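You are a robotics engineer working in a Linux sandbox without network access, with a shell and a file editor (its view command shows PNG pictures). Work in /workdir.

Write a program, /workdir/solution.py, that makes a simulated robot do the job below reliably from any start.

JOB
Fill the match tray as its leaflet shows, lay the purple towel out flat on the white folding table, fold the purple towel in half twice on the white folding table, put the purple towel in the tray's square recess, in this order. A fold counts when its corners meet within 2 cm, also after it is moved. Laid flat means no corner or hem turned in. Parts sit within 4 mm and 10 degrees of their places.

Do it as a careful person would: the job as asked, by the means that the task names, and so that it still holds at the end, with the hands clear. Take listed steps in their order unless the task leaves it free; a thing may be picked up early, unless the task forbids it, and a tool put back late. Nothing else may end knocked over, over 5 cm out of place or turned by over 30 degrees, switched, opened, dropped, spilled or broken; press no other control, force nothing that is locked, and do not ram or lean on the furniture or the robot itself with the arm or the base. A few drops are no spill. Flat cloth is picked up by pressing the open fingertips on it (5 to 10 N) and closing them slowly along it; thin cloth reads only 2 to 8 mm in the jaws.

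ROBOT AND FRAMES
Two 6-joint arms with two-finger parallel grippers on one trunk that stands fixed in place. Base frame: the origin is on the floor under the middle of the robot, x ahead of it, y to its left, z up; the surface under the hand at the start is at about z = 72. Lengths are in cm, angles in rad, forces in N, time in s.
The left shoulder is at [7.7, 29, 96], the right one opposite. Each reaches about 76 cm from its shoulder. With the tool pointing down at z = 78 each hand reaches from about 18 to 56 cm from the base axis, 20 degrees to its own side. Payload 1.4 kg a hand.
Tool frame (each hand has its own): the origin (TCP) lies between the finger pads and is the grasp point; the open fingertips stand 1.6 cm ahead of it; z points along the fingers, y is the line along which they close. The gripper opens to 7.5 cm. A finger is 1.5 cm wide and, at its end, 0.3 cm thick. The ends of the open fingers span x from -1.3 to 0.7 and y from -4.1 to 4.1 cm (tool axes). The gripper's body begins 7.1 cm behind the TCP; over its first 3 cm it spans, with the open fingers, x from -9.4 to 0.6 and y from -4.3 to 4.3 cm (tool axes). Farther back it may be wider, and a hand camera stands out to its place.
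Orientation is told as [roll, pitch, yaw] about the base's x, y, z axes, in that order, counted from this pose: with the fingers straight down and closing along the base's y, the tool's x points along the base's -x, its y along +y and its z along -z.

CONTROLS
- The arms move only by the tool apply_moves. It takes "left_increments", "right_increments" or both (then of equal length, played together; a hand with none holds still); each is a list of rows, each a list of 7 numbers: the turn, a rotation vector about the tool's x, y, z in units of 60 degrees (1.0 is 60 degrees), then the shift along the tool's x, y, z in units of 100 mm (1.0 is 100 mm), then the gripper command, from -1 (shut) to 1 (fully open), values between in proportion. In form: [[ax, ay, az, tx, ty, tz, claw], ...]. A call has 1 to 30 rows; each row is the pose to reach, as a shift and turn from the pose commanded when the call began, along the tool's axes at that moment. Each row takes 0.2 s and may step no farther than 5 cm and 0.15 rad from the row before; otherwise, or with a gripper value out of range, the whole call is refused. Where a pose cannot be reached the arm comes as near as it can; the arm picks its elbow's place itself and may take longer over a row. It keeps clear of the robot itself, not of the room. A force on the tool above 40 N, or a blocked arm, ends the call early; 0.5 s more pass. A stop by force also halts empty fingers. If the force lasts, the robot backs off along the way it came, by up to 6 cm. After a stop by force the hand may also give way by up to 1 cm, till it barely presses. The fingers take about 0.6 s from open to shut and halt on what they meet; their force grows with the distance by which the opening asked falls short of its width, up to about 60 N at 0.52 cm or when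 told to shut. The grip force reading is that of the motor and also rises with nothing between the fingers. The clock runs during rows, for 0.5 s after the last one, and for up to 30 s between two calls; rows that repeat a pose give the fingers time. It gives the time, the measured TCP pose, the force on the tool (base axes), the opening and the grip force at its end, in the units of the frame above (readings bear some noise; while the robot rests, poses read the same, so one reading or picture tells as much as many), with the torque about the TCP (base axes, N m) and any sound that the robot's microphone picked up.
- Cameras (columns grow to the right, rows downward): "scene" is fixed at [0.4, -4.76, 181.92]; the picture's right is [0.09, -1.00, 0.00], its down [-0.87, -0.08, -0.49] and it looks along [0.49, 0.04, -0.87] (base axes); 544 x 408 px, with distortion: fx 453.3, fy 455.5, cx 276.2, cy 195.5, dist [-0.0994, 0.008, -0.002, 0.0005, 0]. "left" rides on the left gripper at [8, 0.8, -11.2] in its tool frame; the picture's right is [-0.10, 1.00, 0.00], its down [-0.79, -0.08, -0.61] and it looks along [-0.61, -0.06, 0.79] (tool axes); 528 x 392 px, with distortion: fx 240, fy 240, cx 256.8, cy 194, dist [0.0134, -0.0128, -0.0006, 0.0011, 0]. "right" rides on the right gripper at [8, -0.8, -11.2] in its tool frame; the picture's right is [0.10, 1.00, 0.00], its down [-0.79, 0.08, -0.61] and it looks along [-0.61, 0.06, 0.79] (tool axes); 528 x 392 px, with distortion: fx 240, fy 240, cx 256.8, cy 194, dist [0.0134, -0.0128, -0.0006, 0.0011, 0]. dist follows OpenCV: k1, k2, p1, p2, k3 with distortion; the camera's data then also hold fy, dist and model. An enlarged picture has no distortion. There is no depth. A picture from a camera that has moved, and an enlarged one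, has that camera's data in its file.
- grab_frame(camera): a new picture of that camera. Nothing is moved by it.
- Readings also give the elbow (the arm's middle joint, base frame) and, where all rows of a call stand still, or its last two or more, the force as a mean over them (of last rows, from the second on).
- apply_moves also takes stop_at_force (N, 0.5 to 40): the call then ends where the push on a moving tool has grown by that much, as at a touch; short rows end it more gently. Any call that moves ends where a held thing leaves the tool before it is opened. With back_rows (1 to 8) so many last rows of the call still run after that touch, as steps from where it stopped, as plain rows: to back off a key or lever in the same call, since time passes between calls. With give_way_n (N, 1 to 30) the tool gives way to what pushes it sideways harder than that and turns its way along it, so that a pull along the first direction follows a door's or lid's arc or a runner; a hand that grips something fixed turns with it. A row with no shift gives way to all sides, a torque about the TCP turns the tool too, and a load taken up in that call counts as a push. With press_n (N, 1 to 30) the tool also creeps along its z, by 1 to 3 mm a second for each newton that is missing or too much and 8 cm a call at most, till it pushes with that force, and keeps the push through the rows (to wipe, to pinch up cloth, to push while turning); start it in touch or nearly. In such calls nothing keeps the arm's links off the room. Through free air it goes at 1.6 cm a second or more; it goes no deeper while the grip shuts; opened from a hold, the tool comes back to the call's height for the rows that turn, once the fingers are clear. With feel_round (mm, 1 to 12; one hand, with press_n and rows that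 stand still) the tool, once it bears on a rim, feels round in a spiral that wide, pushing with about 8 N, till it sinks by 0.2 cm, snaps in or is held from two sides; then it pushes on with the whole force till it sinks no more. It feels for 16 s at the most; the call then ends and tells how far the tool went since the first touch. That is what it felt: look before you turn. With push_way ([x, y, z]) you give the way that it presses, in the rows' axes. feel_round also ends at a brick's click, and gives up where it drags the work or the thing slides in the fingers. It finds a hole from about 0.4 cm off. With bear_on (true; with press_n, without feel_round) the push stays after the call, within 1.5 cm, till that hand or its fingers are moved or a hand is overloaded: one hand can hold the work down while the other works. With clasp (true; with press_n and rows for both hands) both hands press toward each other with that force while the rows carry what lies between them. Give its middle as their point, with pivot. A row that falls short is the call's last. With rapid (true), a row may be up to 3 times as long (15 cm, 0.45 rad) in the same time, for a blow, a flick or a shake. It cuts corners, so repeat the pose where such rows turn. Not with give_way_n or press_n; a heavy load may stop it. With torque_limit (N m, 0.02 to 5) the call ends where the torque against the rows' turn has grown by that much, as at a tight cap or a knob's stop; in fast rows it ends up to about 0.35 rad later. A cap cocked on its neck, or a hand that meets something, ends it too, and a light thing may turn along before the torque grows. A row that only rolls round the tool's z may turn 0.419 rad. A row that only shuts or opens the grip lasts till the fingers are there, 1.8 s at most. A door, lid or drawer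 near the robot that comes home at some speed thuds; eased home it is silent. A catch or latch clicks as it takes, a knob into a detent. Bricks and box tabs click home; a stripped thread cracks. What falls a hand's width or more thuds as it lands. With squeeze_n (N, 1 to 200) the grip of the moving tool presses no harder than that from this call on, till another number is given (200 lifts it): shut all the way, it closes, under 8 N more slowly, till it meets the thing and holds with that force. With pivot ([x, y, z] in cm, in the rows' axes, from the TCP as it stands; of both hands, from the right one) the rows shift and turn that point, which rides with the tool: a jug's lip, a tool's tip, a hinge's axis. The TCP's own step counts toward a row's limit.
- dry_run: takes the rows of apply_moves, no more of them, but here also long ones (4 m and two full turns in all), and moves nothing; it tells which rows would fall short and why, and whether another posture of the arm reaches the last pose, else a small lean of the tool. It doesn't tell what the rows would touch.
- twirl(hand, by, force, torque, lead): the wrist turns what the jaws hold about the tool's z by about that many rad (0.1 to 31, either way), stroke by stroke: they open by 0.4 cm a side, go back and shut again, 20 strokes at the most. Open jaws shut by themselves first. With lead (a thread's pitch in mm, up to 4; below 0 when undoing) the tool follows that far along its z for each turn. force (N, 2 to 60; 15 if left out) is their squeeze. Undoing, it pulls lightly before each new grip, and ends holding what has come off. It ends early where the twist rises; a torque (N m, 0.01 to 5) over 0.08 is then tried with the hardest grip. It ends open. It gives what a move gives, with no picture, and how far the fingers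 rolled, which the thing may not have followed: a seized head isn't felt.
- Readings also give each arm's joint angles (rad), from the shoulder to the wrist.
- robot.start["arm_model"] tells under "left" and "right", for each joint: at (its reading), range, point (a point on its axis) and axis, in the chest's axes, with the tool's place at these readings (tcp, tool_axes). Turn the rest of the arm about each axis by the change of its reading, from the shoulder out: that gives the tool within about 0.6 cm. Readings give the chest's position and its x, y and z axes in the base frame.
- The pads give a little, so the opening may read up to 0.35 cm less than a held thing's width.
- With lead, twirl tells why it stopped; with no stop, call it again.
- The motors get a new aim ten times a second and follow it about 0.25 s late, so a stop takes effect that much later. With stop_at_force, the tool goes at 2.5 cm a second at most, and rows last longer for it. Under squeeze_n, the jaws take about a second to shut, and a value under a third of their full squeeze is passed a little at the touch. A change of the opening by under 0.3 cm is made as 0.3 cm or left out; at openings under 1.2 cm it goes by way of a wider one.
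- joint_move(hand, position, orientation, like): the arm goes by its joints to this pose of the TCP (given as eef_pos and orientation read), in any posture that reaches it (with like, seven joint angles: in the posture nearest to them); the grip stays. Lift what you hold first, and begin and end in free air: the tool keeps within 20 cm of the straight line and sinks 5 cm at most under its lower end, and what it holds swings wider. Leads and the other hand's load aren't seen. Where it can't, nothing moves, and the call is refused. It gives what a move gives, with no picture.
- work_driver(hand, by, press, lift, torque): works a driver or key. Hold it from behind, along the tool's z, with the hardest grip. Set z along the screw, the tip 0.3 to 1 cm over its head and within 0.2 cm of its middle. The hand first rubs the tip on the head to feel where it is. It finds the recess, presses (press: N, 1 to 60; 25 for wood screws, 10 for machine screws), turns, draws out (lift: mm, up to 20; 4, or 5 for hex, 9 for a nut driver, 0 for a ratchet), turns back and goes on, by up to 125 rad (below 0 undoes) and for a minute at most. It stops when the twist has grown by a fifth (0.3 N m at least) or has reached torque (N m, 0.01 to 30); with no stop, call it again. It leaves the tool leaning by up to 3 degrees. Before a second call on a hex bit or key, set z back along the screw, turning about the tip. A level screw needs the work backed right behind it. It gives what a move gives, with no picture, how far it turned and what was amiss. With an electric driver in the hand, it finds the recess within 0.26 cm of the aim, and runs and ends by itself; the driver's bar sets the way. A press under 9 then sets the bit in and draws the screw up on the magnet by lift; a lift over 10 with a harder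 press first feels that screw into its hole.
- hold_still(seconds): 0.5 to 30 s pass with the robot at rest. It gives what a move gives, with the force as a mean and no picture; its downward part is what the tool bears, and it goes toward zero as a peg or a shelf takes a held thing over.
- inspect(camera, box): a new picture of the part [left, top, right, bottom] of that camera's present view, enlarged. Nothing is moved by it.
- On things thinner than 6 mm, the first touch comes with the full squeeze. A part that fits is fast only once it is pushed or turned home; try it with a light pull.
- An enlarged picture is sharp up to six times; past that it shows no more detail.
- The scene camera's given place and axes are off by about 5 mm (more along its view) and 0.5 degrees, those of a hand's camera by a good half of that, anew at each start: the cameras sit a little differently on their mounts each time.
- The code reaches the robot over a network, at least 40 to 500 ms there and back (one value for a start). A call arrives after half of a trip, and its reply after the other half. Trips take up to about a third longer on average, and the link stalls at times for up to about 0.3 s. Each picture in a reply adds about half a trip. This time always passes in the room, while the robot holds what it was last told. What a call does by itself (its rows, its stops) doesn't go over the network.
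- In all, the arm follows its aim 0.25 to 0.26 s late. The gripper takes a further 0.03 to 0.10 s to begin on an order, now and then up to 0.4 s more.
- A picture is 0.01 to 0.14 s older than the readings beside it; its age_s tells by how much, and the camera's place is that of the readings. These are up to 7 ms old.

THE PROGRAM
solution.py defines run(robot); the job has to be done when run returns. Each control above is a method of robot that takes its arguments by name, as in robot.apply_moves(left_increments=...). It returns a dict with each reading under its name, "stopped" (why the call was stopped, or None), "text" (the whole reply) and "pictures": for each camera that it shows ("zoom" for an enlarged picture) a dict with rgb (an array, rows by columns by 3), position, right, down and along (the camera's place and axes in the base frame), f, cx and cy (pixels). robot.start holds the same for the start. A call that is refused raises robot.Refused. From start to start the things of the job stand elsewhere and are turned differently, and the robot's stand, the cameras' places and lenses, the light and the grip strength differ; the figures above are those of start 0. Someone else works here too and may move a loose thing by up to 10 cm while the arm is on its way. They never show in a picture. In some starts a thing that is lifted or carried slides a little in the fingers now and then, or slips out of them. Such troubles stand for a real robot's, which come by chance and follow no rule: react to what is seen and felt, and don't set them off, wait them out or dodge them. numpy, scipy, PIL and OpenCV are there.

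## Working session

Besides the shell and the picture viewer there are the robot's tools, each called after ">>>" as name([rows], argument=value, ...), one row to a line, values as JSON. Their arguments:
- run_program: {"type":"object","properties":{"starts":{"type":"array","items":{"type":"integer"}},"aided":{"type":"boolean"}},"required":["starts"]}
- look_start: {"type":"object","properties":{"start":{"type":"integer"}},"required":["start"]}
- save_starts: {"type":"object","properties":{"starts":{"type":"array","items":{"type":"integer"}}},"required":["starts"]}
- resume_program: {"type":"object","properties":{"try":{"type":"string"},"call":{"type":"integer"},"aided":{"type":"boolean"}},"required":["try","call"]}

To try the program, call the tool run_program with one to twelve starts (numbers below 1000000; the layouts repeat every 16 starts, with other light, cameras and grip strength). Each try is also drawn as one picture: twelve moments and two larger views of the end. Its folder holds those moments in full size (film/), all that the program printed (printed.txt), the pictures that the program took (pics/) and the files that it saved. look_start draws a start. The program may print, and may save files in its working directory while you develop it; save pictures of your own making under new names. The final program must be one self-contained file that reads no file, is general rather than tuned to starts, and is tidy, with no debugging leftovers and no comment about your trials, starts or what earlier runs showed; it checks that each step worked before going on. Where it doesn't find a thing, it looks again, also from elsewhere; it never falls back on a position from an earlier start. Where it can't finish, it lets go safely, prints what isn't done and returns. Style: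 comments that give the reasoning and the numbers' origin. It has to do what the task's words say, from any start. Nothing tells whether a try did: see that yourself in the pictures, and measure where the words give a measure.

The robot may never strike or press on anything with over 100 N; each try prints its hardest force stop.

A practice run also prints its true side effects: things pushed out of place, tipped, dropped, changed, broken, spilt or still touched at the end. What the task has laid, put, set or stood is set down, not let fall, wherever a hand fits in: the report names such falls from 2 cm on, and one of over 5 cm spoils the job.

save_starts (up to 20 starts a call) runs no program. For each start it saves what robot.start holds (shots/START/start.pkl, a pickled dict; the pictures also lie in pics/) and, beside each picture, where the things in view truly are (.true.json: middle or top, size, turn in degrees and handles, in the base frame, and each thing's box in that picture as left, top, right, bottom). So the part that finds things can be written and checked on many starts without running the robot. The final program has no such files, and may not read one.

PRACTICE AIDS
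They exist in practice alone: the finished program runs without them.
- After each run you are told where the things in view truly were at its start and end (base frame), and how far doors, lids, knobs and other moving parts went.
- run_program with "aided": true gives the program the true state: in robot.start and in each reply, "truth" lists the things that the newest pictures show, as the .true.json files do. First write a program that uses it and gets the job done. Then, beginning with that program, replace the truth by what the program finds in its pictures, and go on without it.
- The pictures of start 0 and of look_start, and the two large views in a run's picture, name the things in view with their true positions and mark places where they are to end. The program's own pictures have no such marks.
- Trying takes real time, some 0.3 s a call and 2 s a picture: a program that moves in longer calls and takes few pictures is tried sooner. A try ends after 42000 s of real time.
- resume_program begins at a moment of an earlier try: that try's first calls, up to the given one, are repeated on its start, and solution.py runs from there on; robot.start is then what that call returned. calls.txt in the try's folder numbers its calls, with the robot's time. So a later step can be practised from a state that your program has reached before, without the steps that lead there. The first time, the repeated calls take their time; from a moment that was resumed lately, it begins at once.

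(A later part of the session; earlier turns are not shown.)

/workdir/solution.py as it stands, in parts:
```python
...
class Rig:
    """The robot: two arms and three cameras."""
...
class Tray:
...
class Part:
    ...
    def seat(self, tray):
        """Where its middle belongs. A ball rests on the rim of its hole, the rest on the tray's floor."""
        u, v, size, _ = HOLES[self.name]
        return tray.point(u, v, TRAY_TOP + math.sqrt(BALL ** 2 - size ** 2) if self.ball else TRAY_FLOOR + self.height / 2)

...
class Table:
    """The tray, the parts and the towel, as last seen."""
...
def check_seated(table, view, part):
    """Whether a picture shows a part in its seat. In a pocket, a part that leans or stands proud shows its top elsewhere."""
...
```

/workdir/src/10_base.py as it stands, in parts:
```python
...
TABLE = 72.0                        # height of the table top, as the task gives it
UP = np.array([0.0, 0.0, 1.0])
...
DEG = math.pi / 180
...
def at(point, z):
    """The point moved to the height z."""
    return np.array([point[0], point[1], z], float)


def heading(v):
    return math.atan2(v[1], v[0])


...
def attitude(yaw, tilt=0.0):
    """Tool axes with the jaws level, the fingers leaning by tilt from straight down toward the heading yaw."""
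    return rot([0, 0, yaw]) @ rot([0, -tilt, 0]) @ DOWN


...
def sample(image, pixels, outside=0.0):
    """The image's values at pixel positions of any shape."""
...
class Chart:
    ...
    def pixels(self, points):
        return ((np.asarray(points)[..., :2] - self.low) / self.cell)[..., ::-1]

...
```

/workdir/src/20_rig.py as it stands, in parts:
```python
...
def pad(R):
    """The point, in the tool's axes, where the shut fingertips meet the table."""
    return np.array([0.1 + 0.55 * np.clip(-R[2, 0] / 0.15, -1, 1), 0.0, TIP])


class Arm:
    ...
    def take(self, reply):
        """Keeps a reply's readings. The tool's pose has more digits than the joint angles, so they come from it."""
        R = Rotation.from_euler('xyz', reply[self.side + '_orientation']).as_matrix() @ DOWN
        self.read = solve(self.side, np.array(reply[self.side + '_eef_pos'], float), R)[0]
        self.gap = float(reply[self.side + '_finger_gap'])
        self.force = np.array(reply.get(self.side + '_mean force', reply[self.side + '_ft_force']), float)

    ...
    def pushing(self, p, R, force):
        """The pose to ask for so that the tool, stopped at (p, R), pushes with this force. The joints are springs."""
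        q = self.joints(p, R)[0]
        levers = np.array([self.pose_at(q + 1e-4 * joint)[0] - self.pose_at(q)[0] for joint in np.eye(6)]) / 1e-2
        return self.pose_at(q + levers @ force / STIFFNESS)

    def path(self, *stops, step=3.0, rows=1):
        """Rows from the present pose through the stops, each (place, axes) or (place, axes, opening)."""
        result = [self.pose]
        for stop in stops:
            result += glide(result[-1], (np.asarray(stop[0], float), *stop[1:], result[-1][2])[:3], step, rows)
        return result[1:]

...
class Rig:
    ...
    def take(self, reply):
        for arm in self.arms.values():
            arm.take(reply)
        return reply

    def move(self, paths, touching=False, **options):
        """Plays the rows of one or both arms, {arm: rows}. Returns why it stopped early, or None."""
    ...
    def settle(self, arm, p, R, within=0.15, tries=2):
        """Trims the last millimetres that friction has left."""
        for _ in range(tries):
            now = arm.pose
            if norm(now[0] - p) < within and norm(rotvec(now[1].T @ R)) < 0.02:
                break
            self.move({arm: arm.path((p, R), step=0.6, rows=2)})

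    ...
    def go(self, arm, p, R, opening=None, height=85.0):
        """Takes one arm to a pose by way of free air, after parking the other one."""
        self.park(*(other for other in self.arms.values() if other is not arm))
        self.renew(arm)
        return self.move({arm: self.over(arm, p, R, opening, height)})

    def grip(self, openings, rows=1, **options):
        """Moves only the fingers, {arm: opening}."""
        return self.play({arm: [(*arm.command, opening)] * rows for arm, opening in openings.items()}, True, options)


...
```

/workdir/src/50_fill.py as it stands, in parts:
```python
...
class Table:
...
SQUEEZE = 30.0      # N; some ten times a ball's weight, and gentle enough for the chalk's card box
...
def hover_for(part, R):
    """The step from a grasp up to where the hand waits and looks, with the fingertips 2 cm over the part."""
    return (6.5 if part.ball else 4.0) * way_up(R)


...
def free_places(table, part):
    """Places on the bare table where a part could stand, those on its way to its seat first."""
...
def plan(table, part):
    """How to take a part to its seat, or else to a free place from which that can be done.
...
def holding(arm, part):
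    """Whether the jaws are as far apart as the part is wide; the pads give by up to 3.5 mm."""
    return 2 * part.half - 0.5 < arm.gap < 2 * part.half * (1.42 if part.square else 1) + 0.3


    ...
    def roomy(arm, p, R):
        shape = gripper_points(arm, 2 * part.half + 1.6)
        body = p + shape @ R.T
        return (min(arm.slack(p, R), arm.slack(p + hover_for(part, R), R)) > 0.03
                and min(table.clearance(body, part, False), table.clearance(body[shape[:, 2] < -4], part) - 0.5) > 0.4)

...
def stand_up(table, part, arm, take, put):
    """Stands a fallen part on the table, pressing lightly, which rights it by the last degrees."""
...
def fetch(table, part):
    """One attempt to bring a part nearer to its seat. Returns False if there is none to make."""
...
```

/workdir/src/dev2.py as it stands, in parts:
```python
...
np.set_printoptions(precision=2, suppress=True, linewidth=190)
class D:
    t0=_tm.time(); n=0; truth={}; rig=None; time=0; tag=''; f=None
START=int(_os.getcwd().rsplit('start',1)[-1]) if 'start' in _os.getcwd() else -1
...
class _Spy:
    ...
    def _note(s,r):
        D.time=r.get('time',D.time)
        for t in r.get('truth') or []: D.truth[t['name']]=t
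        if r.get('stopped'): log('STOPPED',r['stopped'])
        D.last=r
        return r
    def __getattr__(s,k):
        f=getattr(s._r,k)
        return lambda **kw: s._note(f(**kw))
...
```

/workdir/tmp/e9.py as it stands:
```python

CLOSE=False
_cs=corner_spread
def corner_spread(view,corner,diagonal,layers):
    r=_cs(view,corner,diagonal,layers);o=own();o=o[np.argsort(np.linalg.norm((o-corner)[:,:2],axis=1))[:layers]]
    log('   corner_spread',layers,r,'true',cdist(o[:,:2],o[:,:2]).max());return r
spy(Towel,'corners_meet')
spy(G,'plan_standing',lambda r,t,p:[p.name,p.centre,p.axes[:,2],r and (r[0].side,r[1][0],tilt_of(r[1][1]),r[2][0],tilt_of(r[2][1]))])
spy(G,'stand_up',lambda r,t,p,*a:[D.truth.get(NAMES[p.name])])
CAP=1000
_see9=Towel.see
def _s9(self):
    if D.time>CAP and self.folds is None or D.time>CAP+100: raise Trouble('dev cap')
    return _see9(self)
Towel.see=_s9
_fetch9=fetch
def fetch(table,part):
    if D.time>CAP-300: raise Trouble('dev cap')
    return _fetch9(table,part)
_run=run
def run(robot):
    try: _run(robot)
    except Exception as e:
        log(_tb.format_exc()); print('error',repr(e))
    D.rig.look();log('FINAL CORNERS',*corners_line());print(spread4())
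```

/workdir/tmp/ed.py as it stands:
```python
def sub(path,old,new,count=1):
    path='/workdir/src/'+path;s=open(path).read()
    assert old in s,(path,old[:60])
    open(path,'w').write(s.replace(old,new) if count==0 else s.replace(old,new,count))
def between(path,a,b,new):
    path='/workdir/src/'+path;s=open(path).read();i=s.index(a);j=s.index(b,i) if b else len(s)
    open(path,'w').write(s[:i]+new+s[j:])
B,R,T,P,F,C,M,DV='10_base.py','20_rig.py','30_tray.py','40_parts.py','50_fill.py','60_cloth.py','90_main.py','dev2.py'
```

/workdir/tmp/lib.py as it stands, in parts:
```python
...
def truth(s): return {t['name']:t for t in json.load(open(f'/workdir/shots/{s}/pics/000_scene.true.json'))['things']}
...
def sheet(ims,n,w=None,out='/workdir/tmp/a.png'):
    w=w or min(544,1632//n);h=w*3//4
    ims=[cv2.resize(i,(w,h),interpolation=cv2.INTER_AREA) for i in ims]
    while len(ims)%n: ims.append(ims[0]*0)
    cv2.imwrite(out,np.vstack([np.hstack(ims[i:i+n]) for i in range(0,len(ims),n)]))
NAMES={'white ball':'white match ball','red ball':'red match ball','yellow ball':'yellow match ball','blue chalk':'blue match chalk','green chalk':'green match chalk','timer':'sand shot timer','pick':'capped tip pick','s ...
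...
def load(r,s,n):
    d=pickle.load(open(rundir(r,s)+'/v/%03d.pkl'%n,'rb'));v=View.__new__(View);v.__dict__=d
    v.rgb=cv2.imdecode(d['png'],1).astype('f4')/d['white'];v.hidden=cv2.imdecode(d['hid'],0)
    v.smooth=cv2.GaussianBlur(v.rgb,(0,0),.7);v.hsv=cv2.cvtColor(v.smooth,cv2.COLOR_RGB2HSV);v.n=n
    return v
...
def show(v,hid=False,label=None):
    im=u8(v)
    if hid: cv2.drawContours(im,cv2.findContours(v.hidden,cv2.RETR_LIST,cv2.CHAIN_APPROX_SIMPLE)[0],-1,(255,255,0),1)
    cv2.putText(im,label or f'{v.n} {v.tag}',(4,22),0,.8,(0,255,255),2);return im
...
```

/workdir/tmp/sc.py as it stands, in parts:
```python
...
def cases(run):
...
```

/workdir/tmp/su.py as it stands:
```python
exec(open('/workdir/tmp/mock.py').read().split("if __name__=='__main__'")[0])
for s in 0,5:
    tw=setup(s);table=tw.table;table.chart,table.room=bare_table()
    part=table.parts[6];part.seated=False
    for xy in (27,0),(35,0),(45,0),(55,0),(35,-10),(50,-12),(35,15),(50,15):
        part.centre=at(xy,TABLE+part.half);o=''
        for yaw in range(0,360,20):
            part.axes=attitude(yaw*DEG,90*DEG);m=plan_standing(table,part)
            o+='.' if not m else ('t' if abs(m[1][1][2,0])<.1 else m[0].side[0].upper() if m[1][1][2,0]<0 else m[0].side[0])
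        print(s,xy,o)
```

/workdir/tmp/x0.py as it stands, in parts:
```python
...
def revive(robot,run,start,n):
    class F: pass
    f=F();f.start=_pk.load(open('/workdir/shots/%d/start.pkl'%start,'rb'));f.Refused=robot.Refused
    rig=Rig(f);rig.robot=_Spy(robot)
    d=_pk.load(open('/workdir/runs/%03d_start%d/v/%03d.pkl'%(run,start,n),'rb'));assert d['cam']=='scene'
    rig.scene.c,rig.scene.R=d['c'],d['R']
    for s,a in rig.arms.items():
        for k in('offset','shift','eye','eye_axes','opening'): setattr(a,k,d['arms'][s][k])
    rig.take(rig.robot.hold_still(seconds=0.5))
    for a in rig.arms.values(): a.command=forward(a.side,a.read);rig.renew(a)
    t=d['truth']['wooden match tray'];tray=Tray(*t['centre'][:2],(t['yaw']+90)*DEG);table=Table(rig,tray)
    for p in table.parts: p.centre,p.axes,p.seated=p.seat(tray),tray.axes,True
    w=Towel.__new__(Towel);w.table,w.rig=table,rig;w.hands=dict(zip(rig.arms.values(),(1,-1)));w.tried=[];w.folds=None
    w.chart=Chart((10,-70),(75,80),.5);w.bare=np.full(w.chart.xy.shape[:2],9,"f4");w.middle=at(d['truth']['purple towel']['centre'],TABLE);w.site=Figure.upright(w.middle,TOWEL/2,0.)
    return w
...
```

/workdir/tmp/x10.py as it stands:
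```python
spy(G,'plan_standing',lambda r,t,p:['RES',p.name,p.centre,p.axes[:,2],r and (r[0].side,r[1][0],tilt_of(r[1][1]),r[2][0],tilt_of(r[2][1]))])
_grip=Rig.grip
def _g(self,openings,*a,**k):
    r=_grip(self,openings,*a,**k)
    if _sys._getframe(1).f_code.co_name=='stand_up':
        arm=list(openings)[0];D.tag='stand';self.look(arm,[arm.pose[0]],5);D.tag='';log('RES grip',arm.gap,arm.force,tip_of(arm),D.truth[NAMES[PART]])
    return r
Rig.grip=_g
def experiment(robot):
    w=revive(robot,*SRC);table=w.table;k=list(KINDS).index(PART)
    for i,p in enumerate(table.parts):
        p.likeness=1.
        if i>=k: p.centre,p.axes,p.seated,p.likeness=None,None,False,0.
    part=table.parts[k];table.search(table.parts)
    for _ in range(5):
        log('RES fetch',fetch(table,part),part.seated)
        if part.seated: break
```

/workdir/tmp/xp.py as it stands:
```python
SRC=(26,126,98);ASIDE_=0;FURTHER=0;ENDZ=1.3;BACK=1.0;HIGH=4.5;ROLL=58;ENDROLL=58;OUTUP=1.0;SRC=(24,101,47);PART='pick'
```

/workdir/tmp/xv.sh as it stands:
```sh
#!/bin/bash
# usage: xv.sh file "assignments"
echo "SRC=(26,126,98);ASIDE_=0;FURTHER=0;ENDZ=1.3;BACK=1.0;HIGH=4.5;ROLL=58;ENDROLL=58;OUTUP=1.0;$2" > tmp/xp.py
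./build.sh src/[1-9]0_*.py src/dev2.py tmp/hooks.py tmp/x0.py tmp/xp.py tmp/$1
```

View /workdir/tmp/a.png

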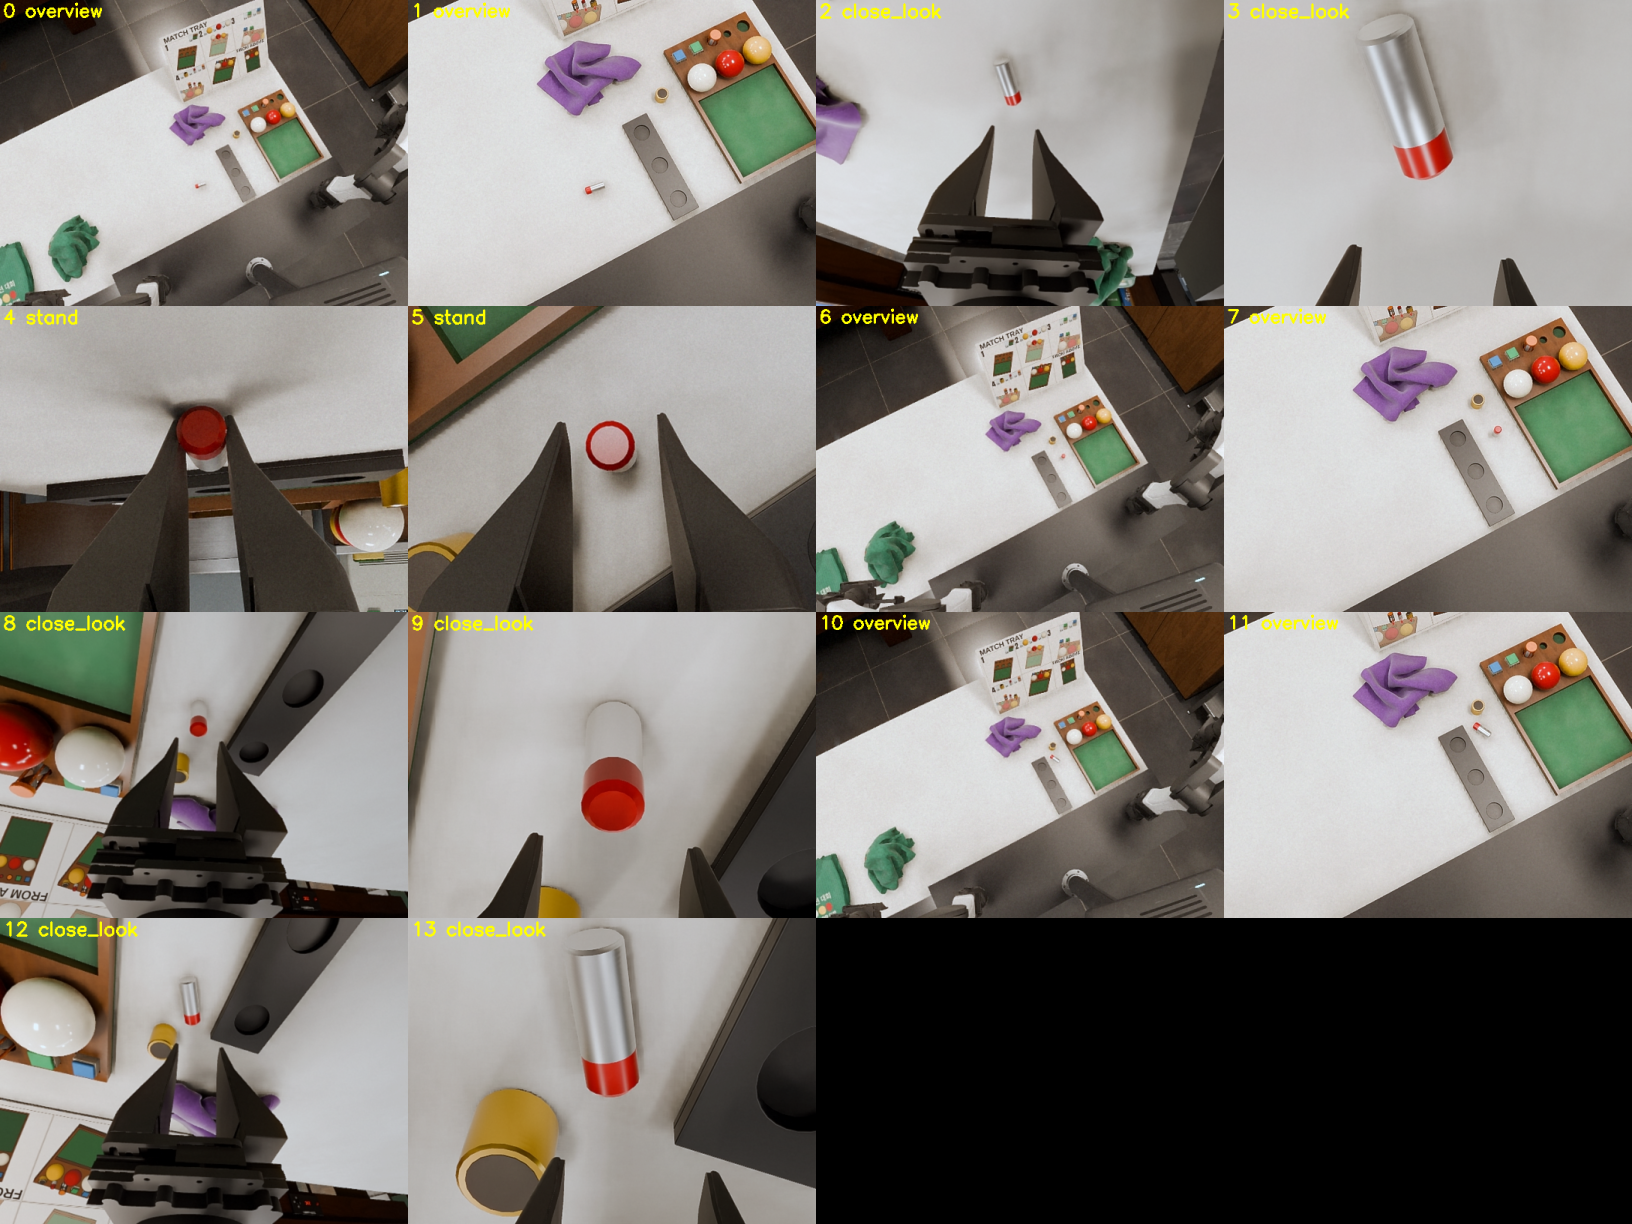

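```bash
cd /workdir && cat > tmp/p1.py <<'E'
exec(open('/workdir/tmp/ed.py').read())
between(F,'''    tops = (part.axes[:, 2], -part''','''def stand_up(''','''    # Each move is the hand's tilt before and after, in degrees, and whether it heads for the part's top (1) or foot.
    moves = (45, -39, -1), (-30, 50, 1), (8, 8, 1), (8, 8, -1), (22, 22, 1), (22, 22, -1)
    tops = (part.axes[:, 2], -part.axes[:, 2])[:1 + (part.name == 'timer')]    # the timer may stand on either end
    places = sorted(free_places(table, part)[:120], key=lambda place: -min(7, sample(table.room, table.chart.pixels(place))))
    for (tilt, after, sense), arm, top in itertools.product(moves, table.rig.arms.values(), tops):
        R = attitude(heading(sense * top), tilt * DEG)
        p = at(part.centre + (part.height / 2 - 1.3) * top, TABLE + 0.1) - R @ pad(R)
        for place, turn in itertools.product(places[::3] if roomy(arm, p, R) else [], range(0, 360, 15)):
            last = attitude(turn * DEG, after * DEG)
            goal = (at(place, part.centre[2]) if tilt == after else place) - last @ R.T @ (part.centre - p)
            if (tilt != after or sense * math.cos(turn * DEG) < -0.2) and roomy(arm, goal, last):
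                return arm, (p, R), (goal, last)
    return None


''')
E
python3 tmp/p1.py && sed -i "s/abs(m\[1\]\[1\]\[2,0\])<.1/abs(m[1][1][2,0])<.4/; s/(27,0),(35,0)/(37.5,-17.3),(27,0),(35,0)/; s/for s in 0,5/for s in 5,/" tmp/su.py && time python3 tmp/su.py
```

```text
5 (37.5, -17.3) tttLLLLLLLtttttttt
5 (27, 0) llLLLLLtt.ttRRRRRr
5 (35, 0) ttlLLLLLLLLLRRRRrt
5 (45, 0) tttLLLLLLLLLRRRRtt
5 (55, 0) .....LLLLLLRRR....
5 (35, -10) ttlLLLLLLLLRttrrrr
5 (50, -12) tttttLLLLLRttttttt
5 (35, 15) llllLLLLLLLLLRRRtt
5 (50, 15) ttttLLLLLLLLLRtttt
real	0m5.539s
user	0m5.624s
sys	0m0.062s
```

```bash
cd /workdir && cat > tmp/p1.py <<'E'
exec(open('/workdir/tmp/ed.py').read())
between(F,'''def stand_up(''','''def fetch(''','''def stand_up(table, part, arm, take, put):
    """Carries out such a plan. Fingers and part touch the table lightly, which also rights the part by the last degrees."""
    def visit(p, R, opening):
        hover = hover_for(part, R)
        rig.move({arm: arm.path((p + 0.3 * hover, R), step=1.3)})
        rig.settle(arm, p + 0.3 * hover, R)
        rig.move({arm: arm.path((p, R), arm.pushing(p, R, -1.5 * UP), step=0.4, rows=2)}, touching=True)
        rig.grip({arm: opening}, 2, squeeze_n=SQUEEZE)
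        rig.move({arm: arm.path((p + hover, R), step=1.0)}, touching=True)

    rig, wide = table.rig, 2 * part.half + 1.6
    if not rig.go(arm, take[0] + hover_for(part, take[1]), take[1], wide):
        visit(*take, 0.0)
        rig.go(arm, put[0] + hover_for(part, put[1]), put[1])
        if holding(arm, part):
            visit(*put, wide)
    part.centre, part.likeness = None, 0.0


''')
E
python3 tmp/p1.py && sed -i "s/=='stand_up'/=='visit'/; s/range(5)/range(12)/" tmp/x10.py && tmp/xv.sh x10.py "SRC=(24,101,47);PART='pick'"
```

```text
(no output)
```

>>> resume_program(try="024_start101", call=174, aided=true)

```text
start 101: the program ran to its end; ended at 3418 s after 1252 calls; force stops 0; side effects: mt pick on the floor; picture: runs/042_start101/film.png
truly, at the start (base frame, cm): red match ball middle [21.0, -11.0, 75.8], turned -90.0 degrees; yellow match ball middle [28.7, -18.0, 75.1], turned 3.0 degrees; white match ball middle [43.7, -10.0, 75.1], turned -14.0 degrees; blue match chalk middle [18.2, 7.3, 73.3], turned -127.0 degrees; green match chalk middle [24.4, -0.5, 73.3], turned 61.0 degrees; sand shot timer middle [35.4, -17.7, 74.5], turned -98.0 degrees; capped tip pick middle [30.8, 1.4, 74.1], turned 61.0 degrees; round tip shaper middle [42.4, -18.8, 73.5], turned -80.0 degrees; purple towel middle [53.7, -7.1, 73.9], its own corners [[48.2, -7.6, 72.4], [53.3, -16.6, 72.5], [58.4, -14.7, 72.3], [57.6, 4.3, 72.8]], 36% lying open; white folding table top [49.0, 25.0, 72.0], turned -90.0 degrees; tray's square recess top [28.0, -34.9, 72.4], turned -90.0 degrees; black ball rest middle [29.0, -11.0, 72.6], turned -90.0 degrees; wooden match tray middle [34.5, -34.9, 72.9], turned -90.0 degrees
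truly, at the end (base frame, cm): red match ball middle [41.3, -34.9, 75.9], turned 178.0 degrees; yellow match ball middle [41.3, -41.9, 75.9], turned -102.0 degrees; white match ball middle [41.3, -27.9, 75.9], turned -52.0 degrees; blue match chalk middle [48.4, -26.5, 73.7], turned -90.0 degrees; green match chalk middle [48.4, -30.8, 73.7], turned -91.0 degrees; sand shot timer middle [48.3, -35.1, 74.9], turned -156.0 degrees; round tip shaper middle [42.4, -18.8, 73.5], turned -80.0 degrees; purple towel middle [53.7, -7.1, 73.9], its own corners [[48.2, -7.6, 72.4], [53.3, -16.6, 72.5], [58.4, -14.7, 72.3], [57.6, 4.3, 72.8]], 36% lying open; white folding table top [49.0, 25.0, 72.0], turned -90.0 degrees; tray's square recess top [28.0, -34.9, 72.4], turned -90.0 degrees; green t-shirt middle [31.9, 57.0, 75.5], its own corners (two of the hem, then the upper outer ends) [[23.8, 57.5, 72.2], [31.4, 59.3, 72.1], [33.5, 47.2, 72.1], [25.8, 64.3, 72.3]], the middle of its top edge [41.1, 51.7, 72.2], 17% lying open; black ball rest middle [29.0, -11.0, 72.6], turned -90.0 degrees; folded green t-shirt middle [32.3, 86.5, 75.1], turned -89.0 degrees; folded green t-shirt middle [33.2, 85.8, 73.0], turned -91.0 degrees
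```

```bash
cd /workdir; grep -v pfit runs/042_start101/dev.txt | cut -c1-260 | head -40
```

```text
[ 451.3  274 p14] search [('white ball', 1.0, 0.0), ('red ball', 1.0, 0.0), ('yellow ball', 1.0, 0.0), ('blue chalk', 1.0, 0.1), ('green chalk', 1.0, 0.1), ('timer', 1.0, 0.0), ('pick', 0.0, None), ('shaper', np.float64(0.97), 0.2)]
[ 574.8  538 p28] search [('pick', 0.0, None)]
[ 698.8  795 p42] search [('pick', 0.0, None)]
[ 698.8  795 p42] RES fetch False False
[ 822.3 1058 p56] search [('pick', 0.0, None)]
[ 946.2 1345 p70] search [('pick', 0.0, None)]
[ 946.2 1345 p70] RES fetch False False
[1069.6 1616 p84] search [('pick', 0.0, None)]
[1193.4 1906 p98] search [('pick', 0.0, None)]
[1193.4 1906 p98] RES fetch False False
[1317.5 2165 p112] search [('pick', 0.0, None)]
[1441.2 2415 p126] search [('pick', 0.0, None)]
[1441.2 2415 p126] RES fetch False False
[1564.5 2683 p140] search [('pick', 0.0, None)]
[1688.2 2969 p154] search [('pick', 0.0, None)]
[1688.2 2969 p154] RES fetch False False
[1811.4 3291 p168] search [('pick', 0.0, None)]
[1934.8 3524 p182] search [('pick', 0.0, None)]
[1934.8 3524 p182] RES fetch False False
[2058.2 3765 p196] search [('pick', 0.0, None)]
[2182.0 4061 p210] search [('pick', 0.0, None)]
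[2182.0 4061 p210] RES fetch False False
[2305.7 4352 p224] search [('pick', 0.0, None)]
[2429.2 4696 p238] search [('pick', 0.0, None)]
[2429.2 4696 p238] RES fetch False False
[2552.6 5013 p252] search [('pick', 0.0, None)]
[2675.9 5278 p266] search [('pick', 0.0, None)]
[2675.9 5278 p266] RES fetch False False
[2799.7 5612 p280] search [('pick', 0.0, None)]
[2923.7 5914 p294] search [('pick', 0.0, None)]
[2923.7 5914 p294] RES fetch False False
[3046.7 6242 p308] search [('pick', 0.0, None)]
[3169.7 6544 p322] search [('pick', 0.0, None)]
[3169.7 6544 p322] RES fetch False False
[3293.9 6847 p336] search [('pick', 0.0, None)]
[3417.7 7120 p350] search [('pick', 0.0, None)]
[3417.7 7120 p350] RES fetch False False
```

```bash
cd /workdir && python3 - <<'E'
exec(open('/workdir/tmp/lib.py').read())
V=[load(42,101,n) for n in range(0,8)];sheet([show(v) for v in V],4)
for v in V: print(v.n,v.time,v.truth.get(NAMES['pick']))
E
sed -n 170,182p runs/042_start101/calls.txt; head -8 runs/042_start101/calls.txt;  head -8 runs/041_start101/calls.txt; du -sh runs; df -h /workdir | tail -1
```

```text
0 336.7 {'name': 'capped tip pick', 'centre': [14.9, -54.6, 95.7], 'size': [1.6, 1.6, 4.2], 'yaw': -54.0, 'tilt': 3, 'foot_top_z': [93.5, 97.8]}
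1 336.7 {'name': 'capped tip pick', 'centre': [14.9, -54.6, 95.7], 'size': [1.6, 1.6, 4.2], 'yaw': -54.0, 'tilt': 3, 'foot_top_z': [93.5, 97.8]}
2 343.8 {'name': 'capped tip pick', 'centre': [16.2, -58.0, 0.8], 'size': [1.6, 1.6, 4.2], 'yaw': 26.0, 'tilt': 90, 'foot_top_z': [-0.3, 1.9]}
3 357.1 {'name': 'capped tip pick', 'centre': [16.2, -58.0, 0.8], 'size': [1.6, 1.6, 4.2], 'yaw': 26.0, 'tilt': 90, 'foot_top_z': [-0.3, 1.9]}
4 369.8 {'name': 'capped tip pick', 'centre': [16.2, -58.0, 0.8], 'size': [1.6, 1.6, 4.2], 'yaw': 26.0, 'tilt': 90, 'foot_top_z': [-0.3, 1.9]}
5 382.6 {'name': 'capped tip pick', 'centre': [16.2, -58.0, 0.8], 'size': [1.6, 1.6, 4.2], 'yaw': 26.0, 'tilt': 90, 'foot_top_z': [-0.3, 1.9]}
6 385.4 {'name': 'capped tip pick', 'centre': [16.2, -58.0, 0.8], 'size': [1.6, 1.6, 4.2], 'yaw': 26.0, 'tilt': 90, 'foot_top_z': [-0.3, 1.9]}
7 398.8 {'name': 'capped tip pick', 'centre': [16.2, -58.0, 0.8], 'size': [1.6, 1.6, 4.2], 'yaw': 26.0, 'tilt': 90, 'foot_top_z': [-0.3, 1.9]}
170 320.4 s apply_moves
171 321.5 s apply_moves
172 323.5 s apply_moves
173 324.8 s apply_moves
174 329.2 s apply_moves
175 330.6 s hold_still
176 331.6 s joint_move
177 332.7 s joint_move
178 336.7 s apply_moves
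179 337.0 s grab_frame
180 337.5 s inspect
181 341.4 s apply_moves
182 343.8 s apply_moves
1 0.2 s grab_frame
2 5.4 s apply_moves
3 5.7 s grab_frame
4 6.9 s inspect
5 8.2 s joint_move
6 11.6 s apply_moves
7 13.6 s apply_moves
8 13.9 s inspect
1 0.2 s grab_frame
2 5.4 s apply_moves
3 5.7 s grab_frame
4 6.9 s inspect
5 8.2 s joint_move
6 11.6 s apply_moves
7 13.6 s apply_moves
8 13.9 s inspect
5.9G	runs
/dev/vda        252G  7.5G   74G  10% /
```

View /workdir/tmp/a.png

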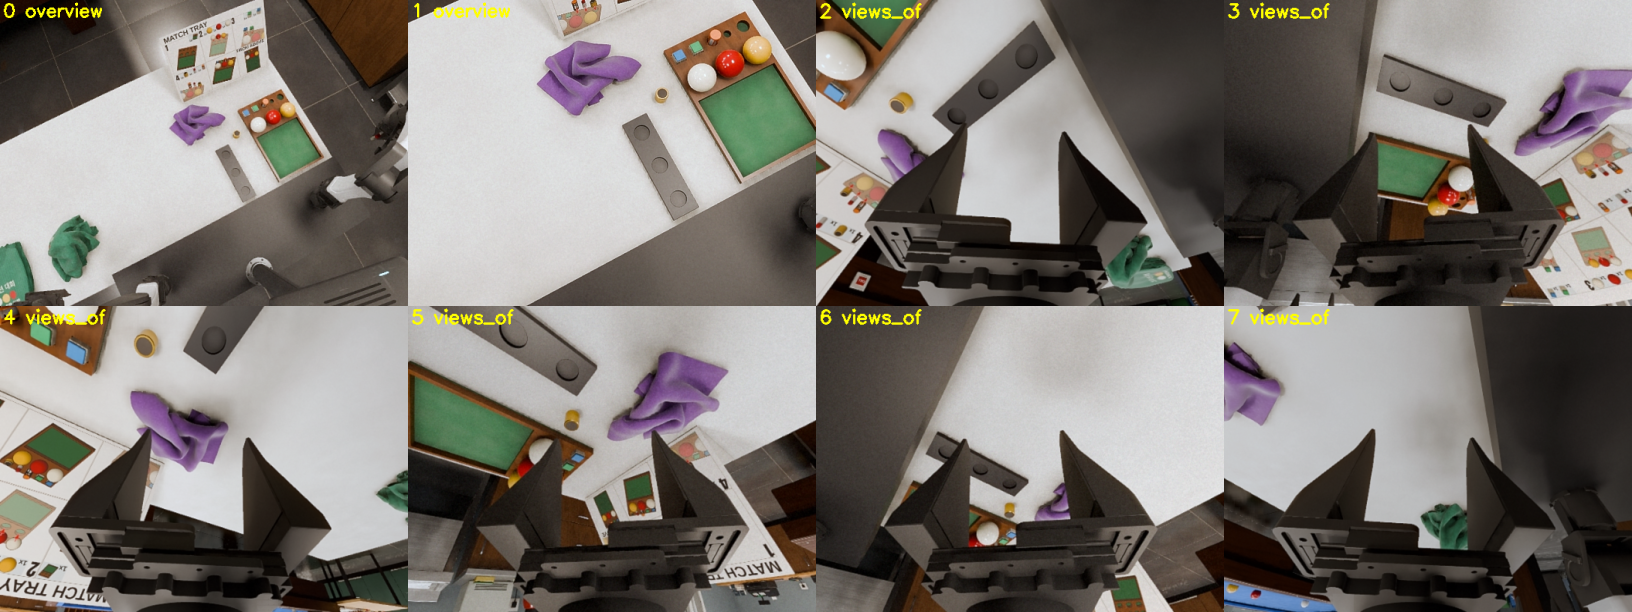

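```bash
cd /workdir && python3 - <<'E'
s=open('src/dev2.py').read()
s=s.replace("""        D.last=r
""","""        D.last=r
        if D.first is None: D.first=D.time;D.t0=_tm.time()
        if D.time-D.first>D.hard or _tm.time()-D.t0>D.real: D.hard=D.real=1e9;raise Capped
""").replace("t0=_tm.time(); n=0;","first=None; hard=1200; real=6000; t0=_tm.time(); n=0;").replace("class D:","class Capped(Exception): pass\nclass D:")
open('src/dev2.py','w').write(s)
s=open('tmp/x0.py').read()
s=s.replace("    rig=Rig(f);rig.robot","    rig=Rig(f);D.first=None;D.hard=300;D.real=900;rig.robot")
open('tmp/x0.py','w').write(s)
E
rm -rf runs/042_start101/v runs/042_start101/pics; ./build.sh src/[1-9]0_*.py src/dev2.py tmp/hooks.py tmp/e9.py && python3 -c "import ast;ast.parse(open('solution.py').read())" && python3 - <<'E'
# offline check of the new check_seated on logged views
exec(open('/workdir/tmp/sc.py').read().split("if __name__")[0])
bad=[];n=0
for r,s,v,name,off,tilt in cases(26):
    T=v.truth['wooden match tray'];tray=Tray(*T['centre'][:2],(T['yaw']+90)*DEG);table=Table(None,tray);part=None
    for p in table.parts:
        p.centre,p.axes=p.seat(tray),tray.axes;p.seated=part is None or off=='review'
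        if p.name==name: part=p
    part.seated=False;n+=1
    if not check_seated(table,v,part): bad.append((s,v.n,name,off,tilt))
print(n,bad)
E
```

```text
90 [(121, 51, 'shaper', '[-0.1  0.   0.5]', '46'), (126, 63, 'shaper', '[-0.1 -0.1  0. ]', '0')]
```

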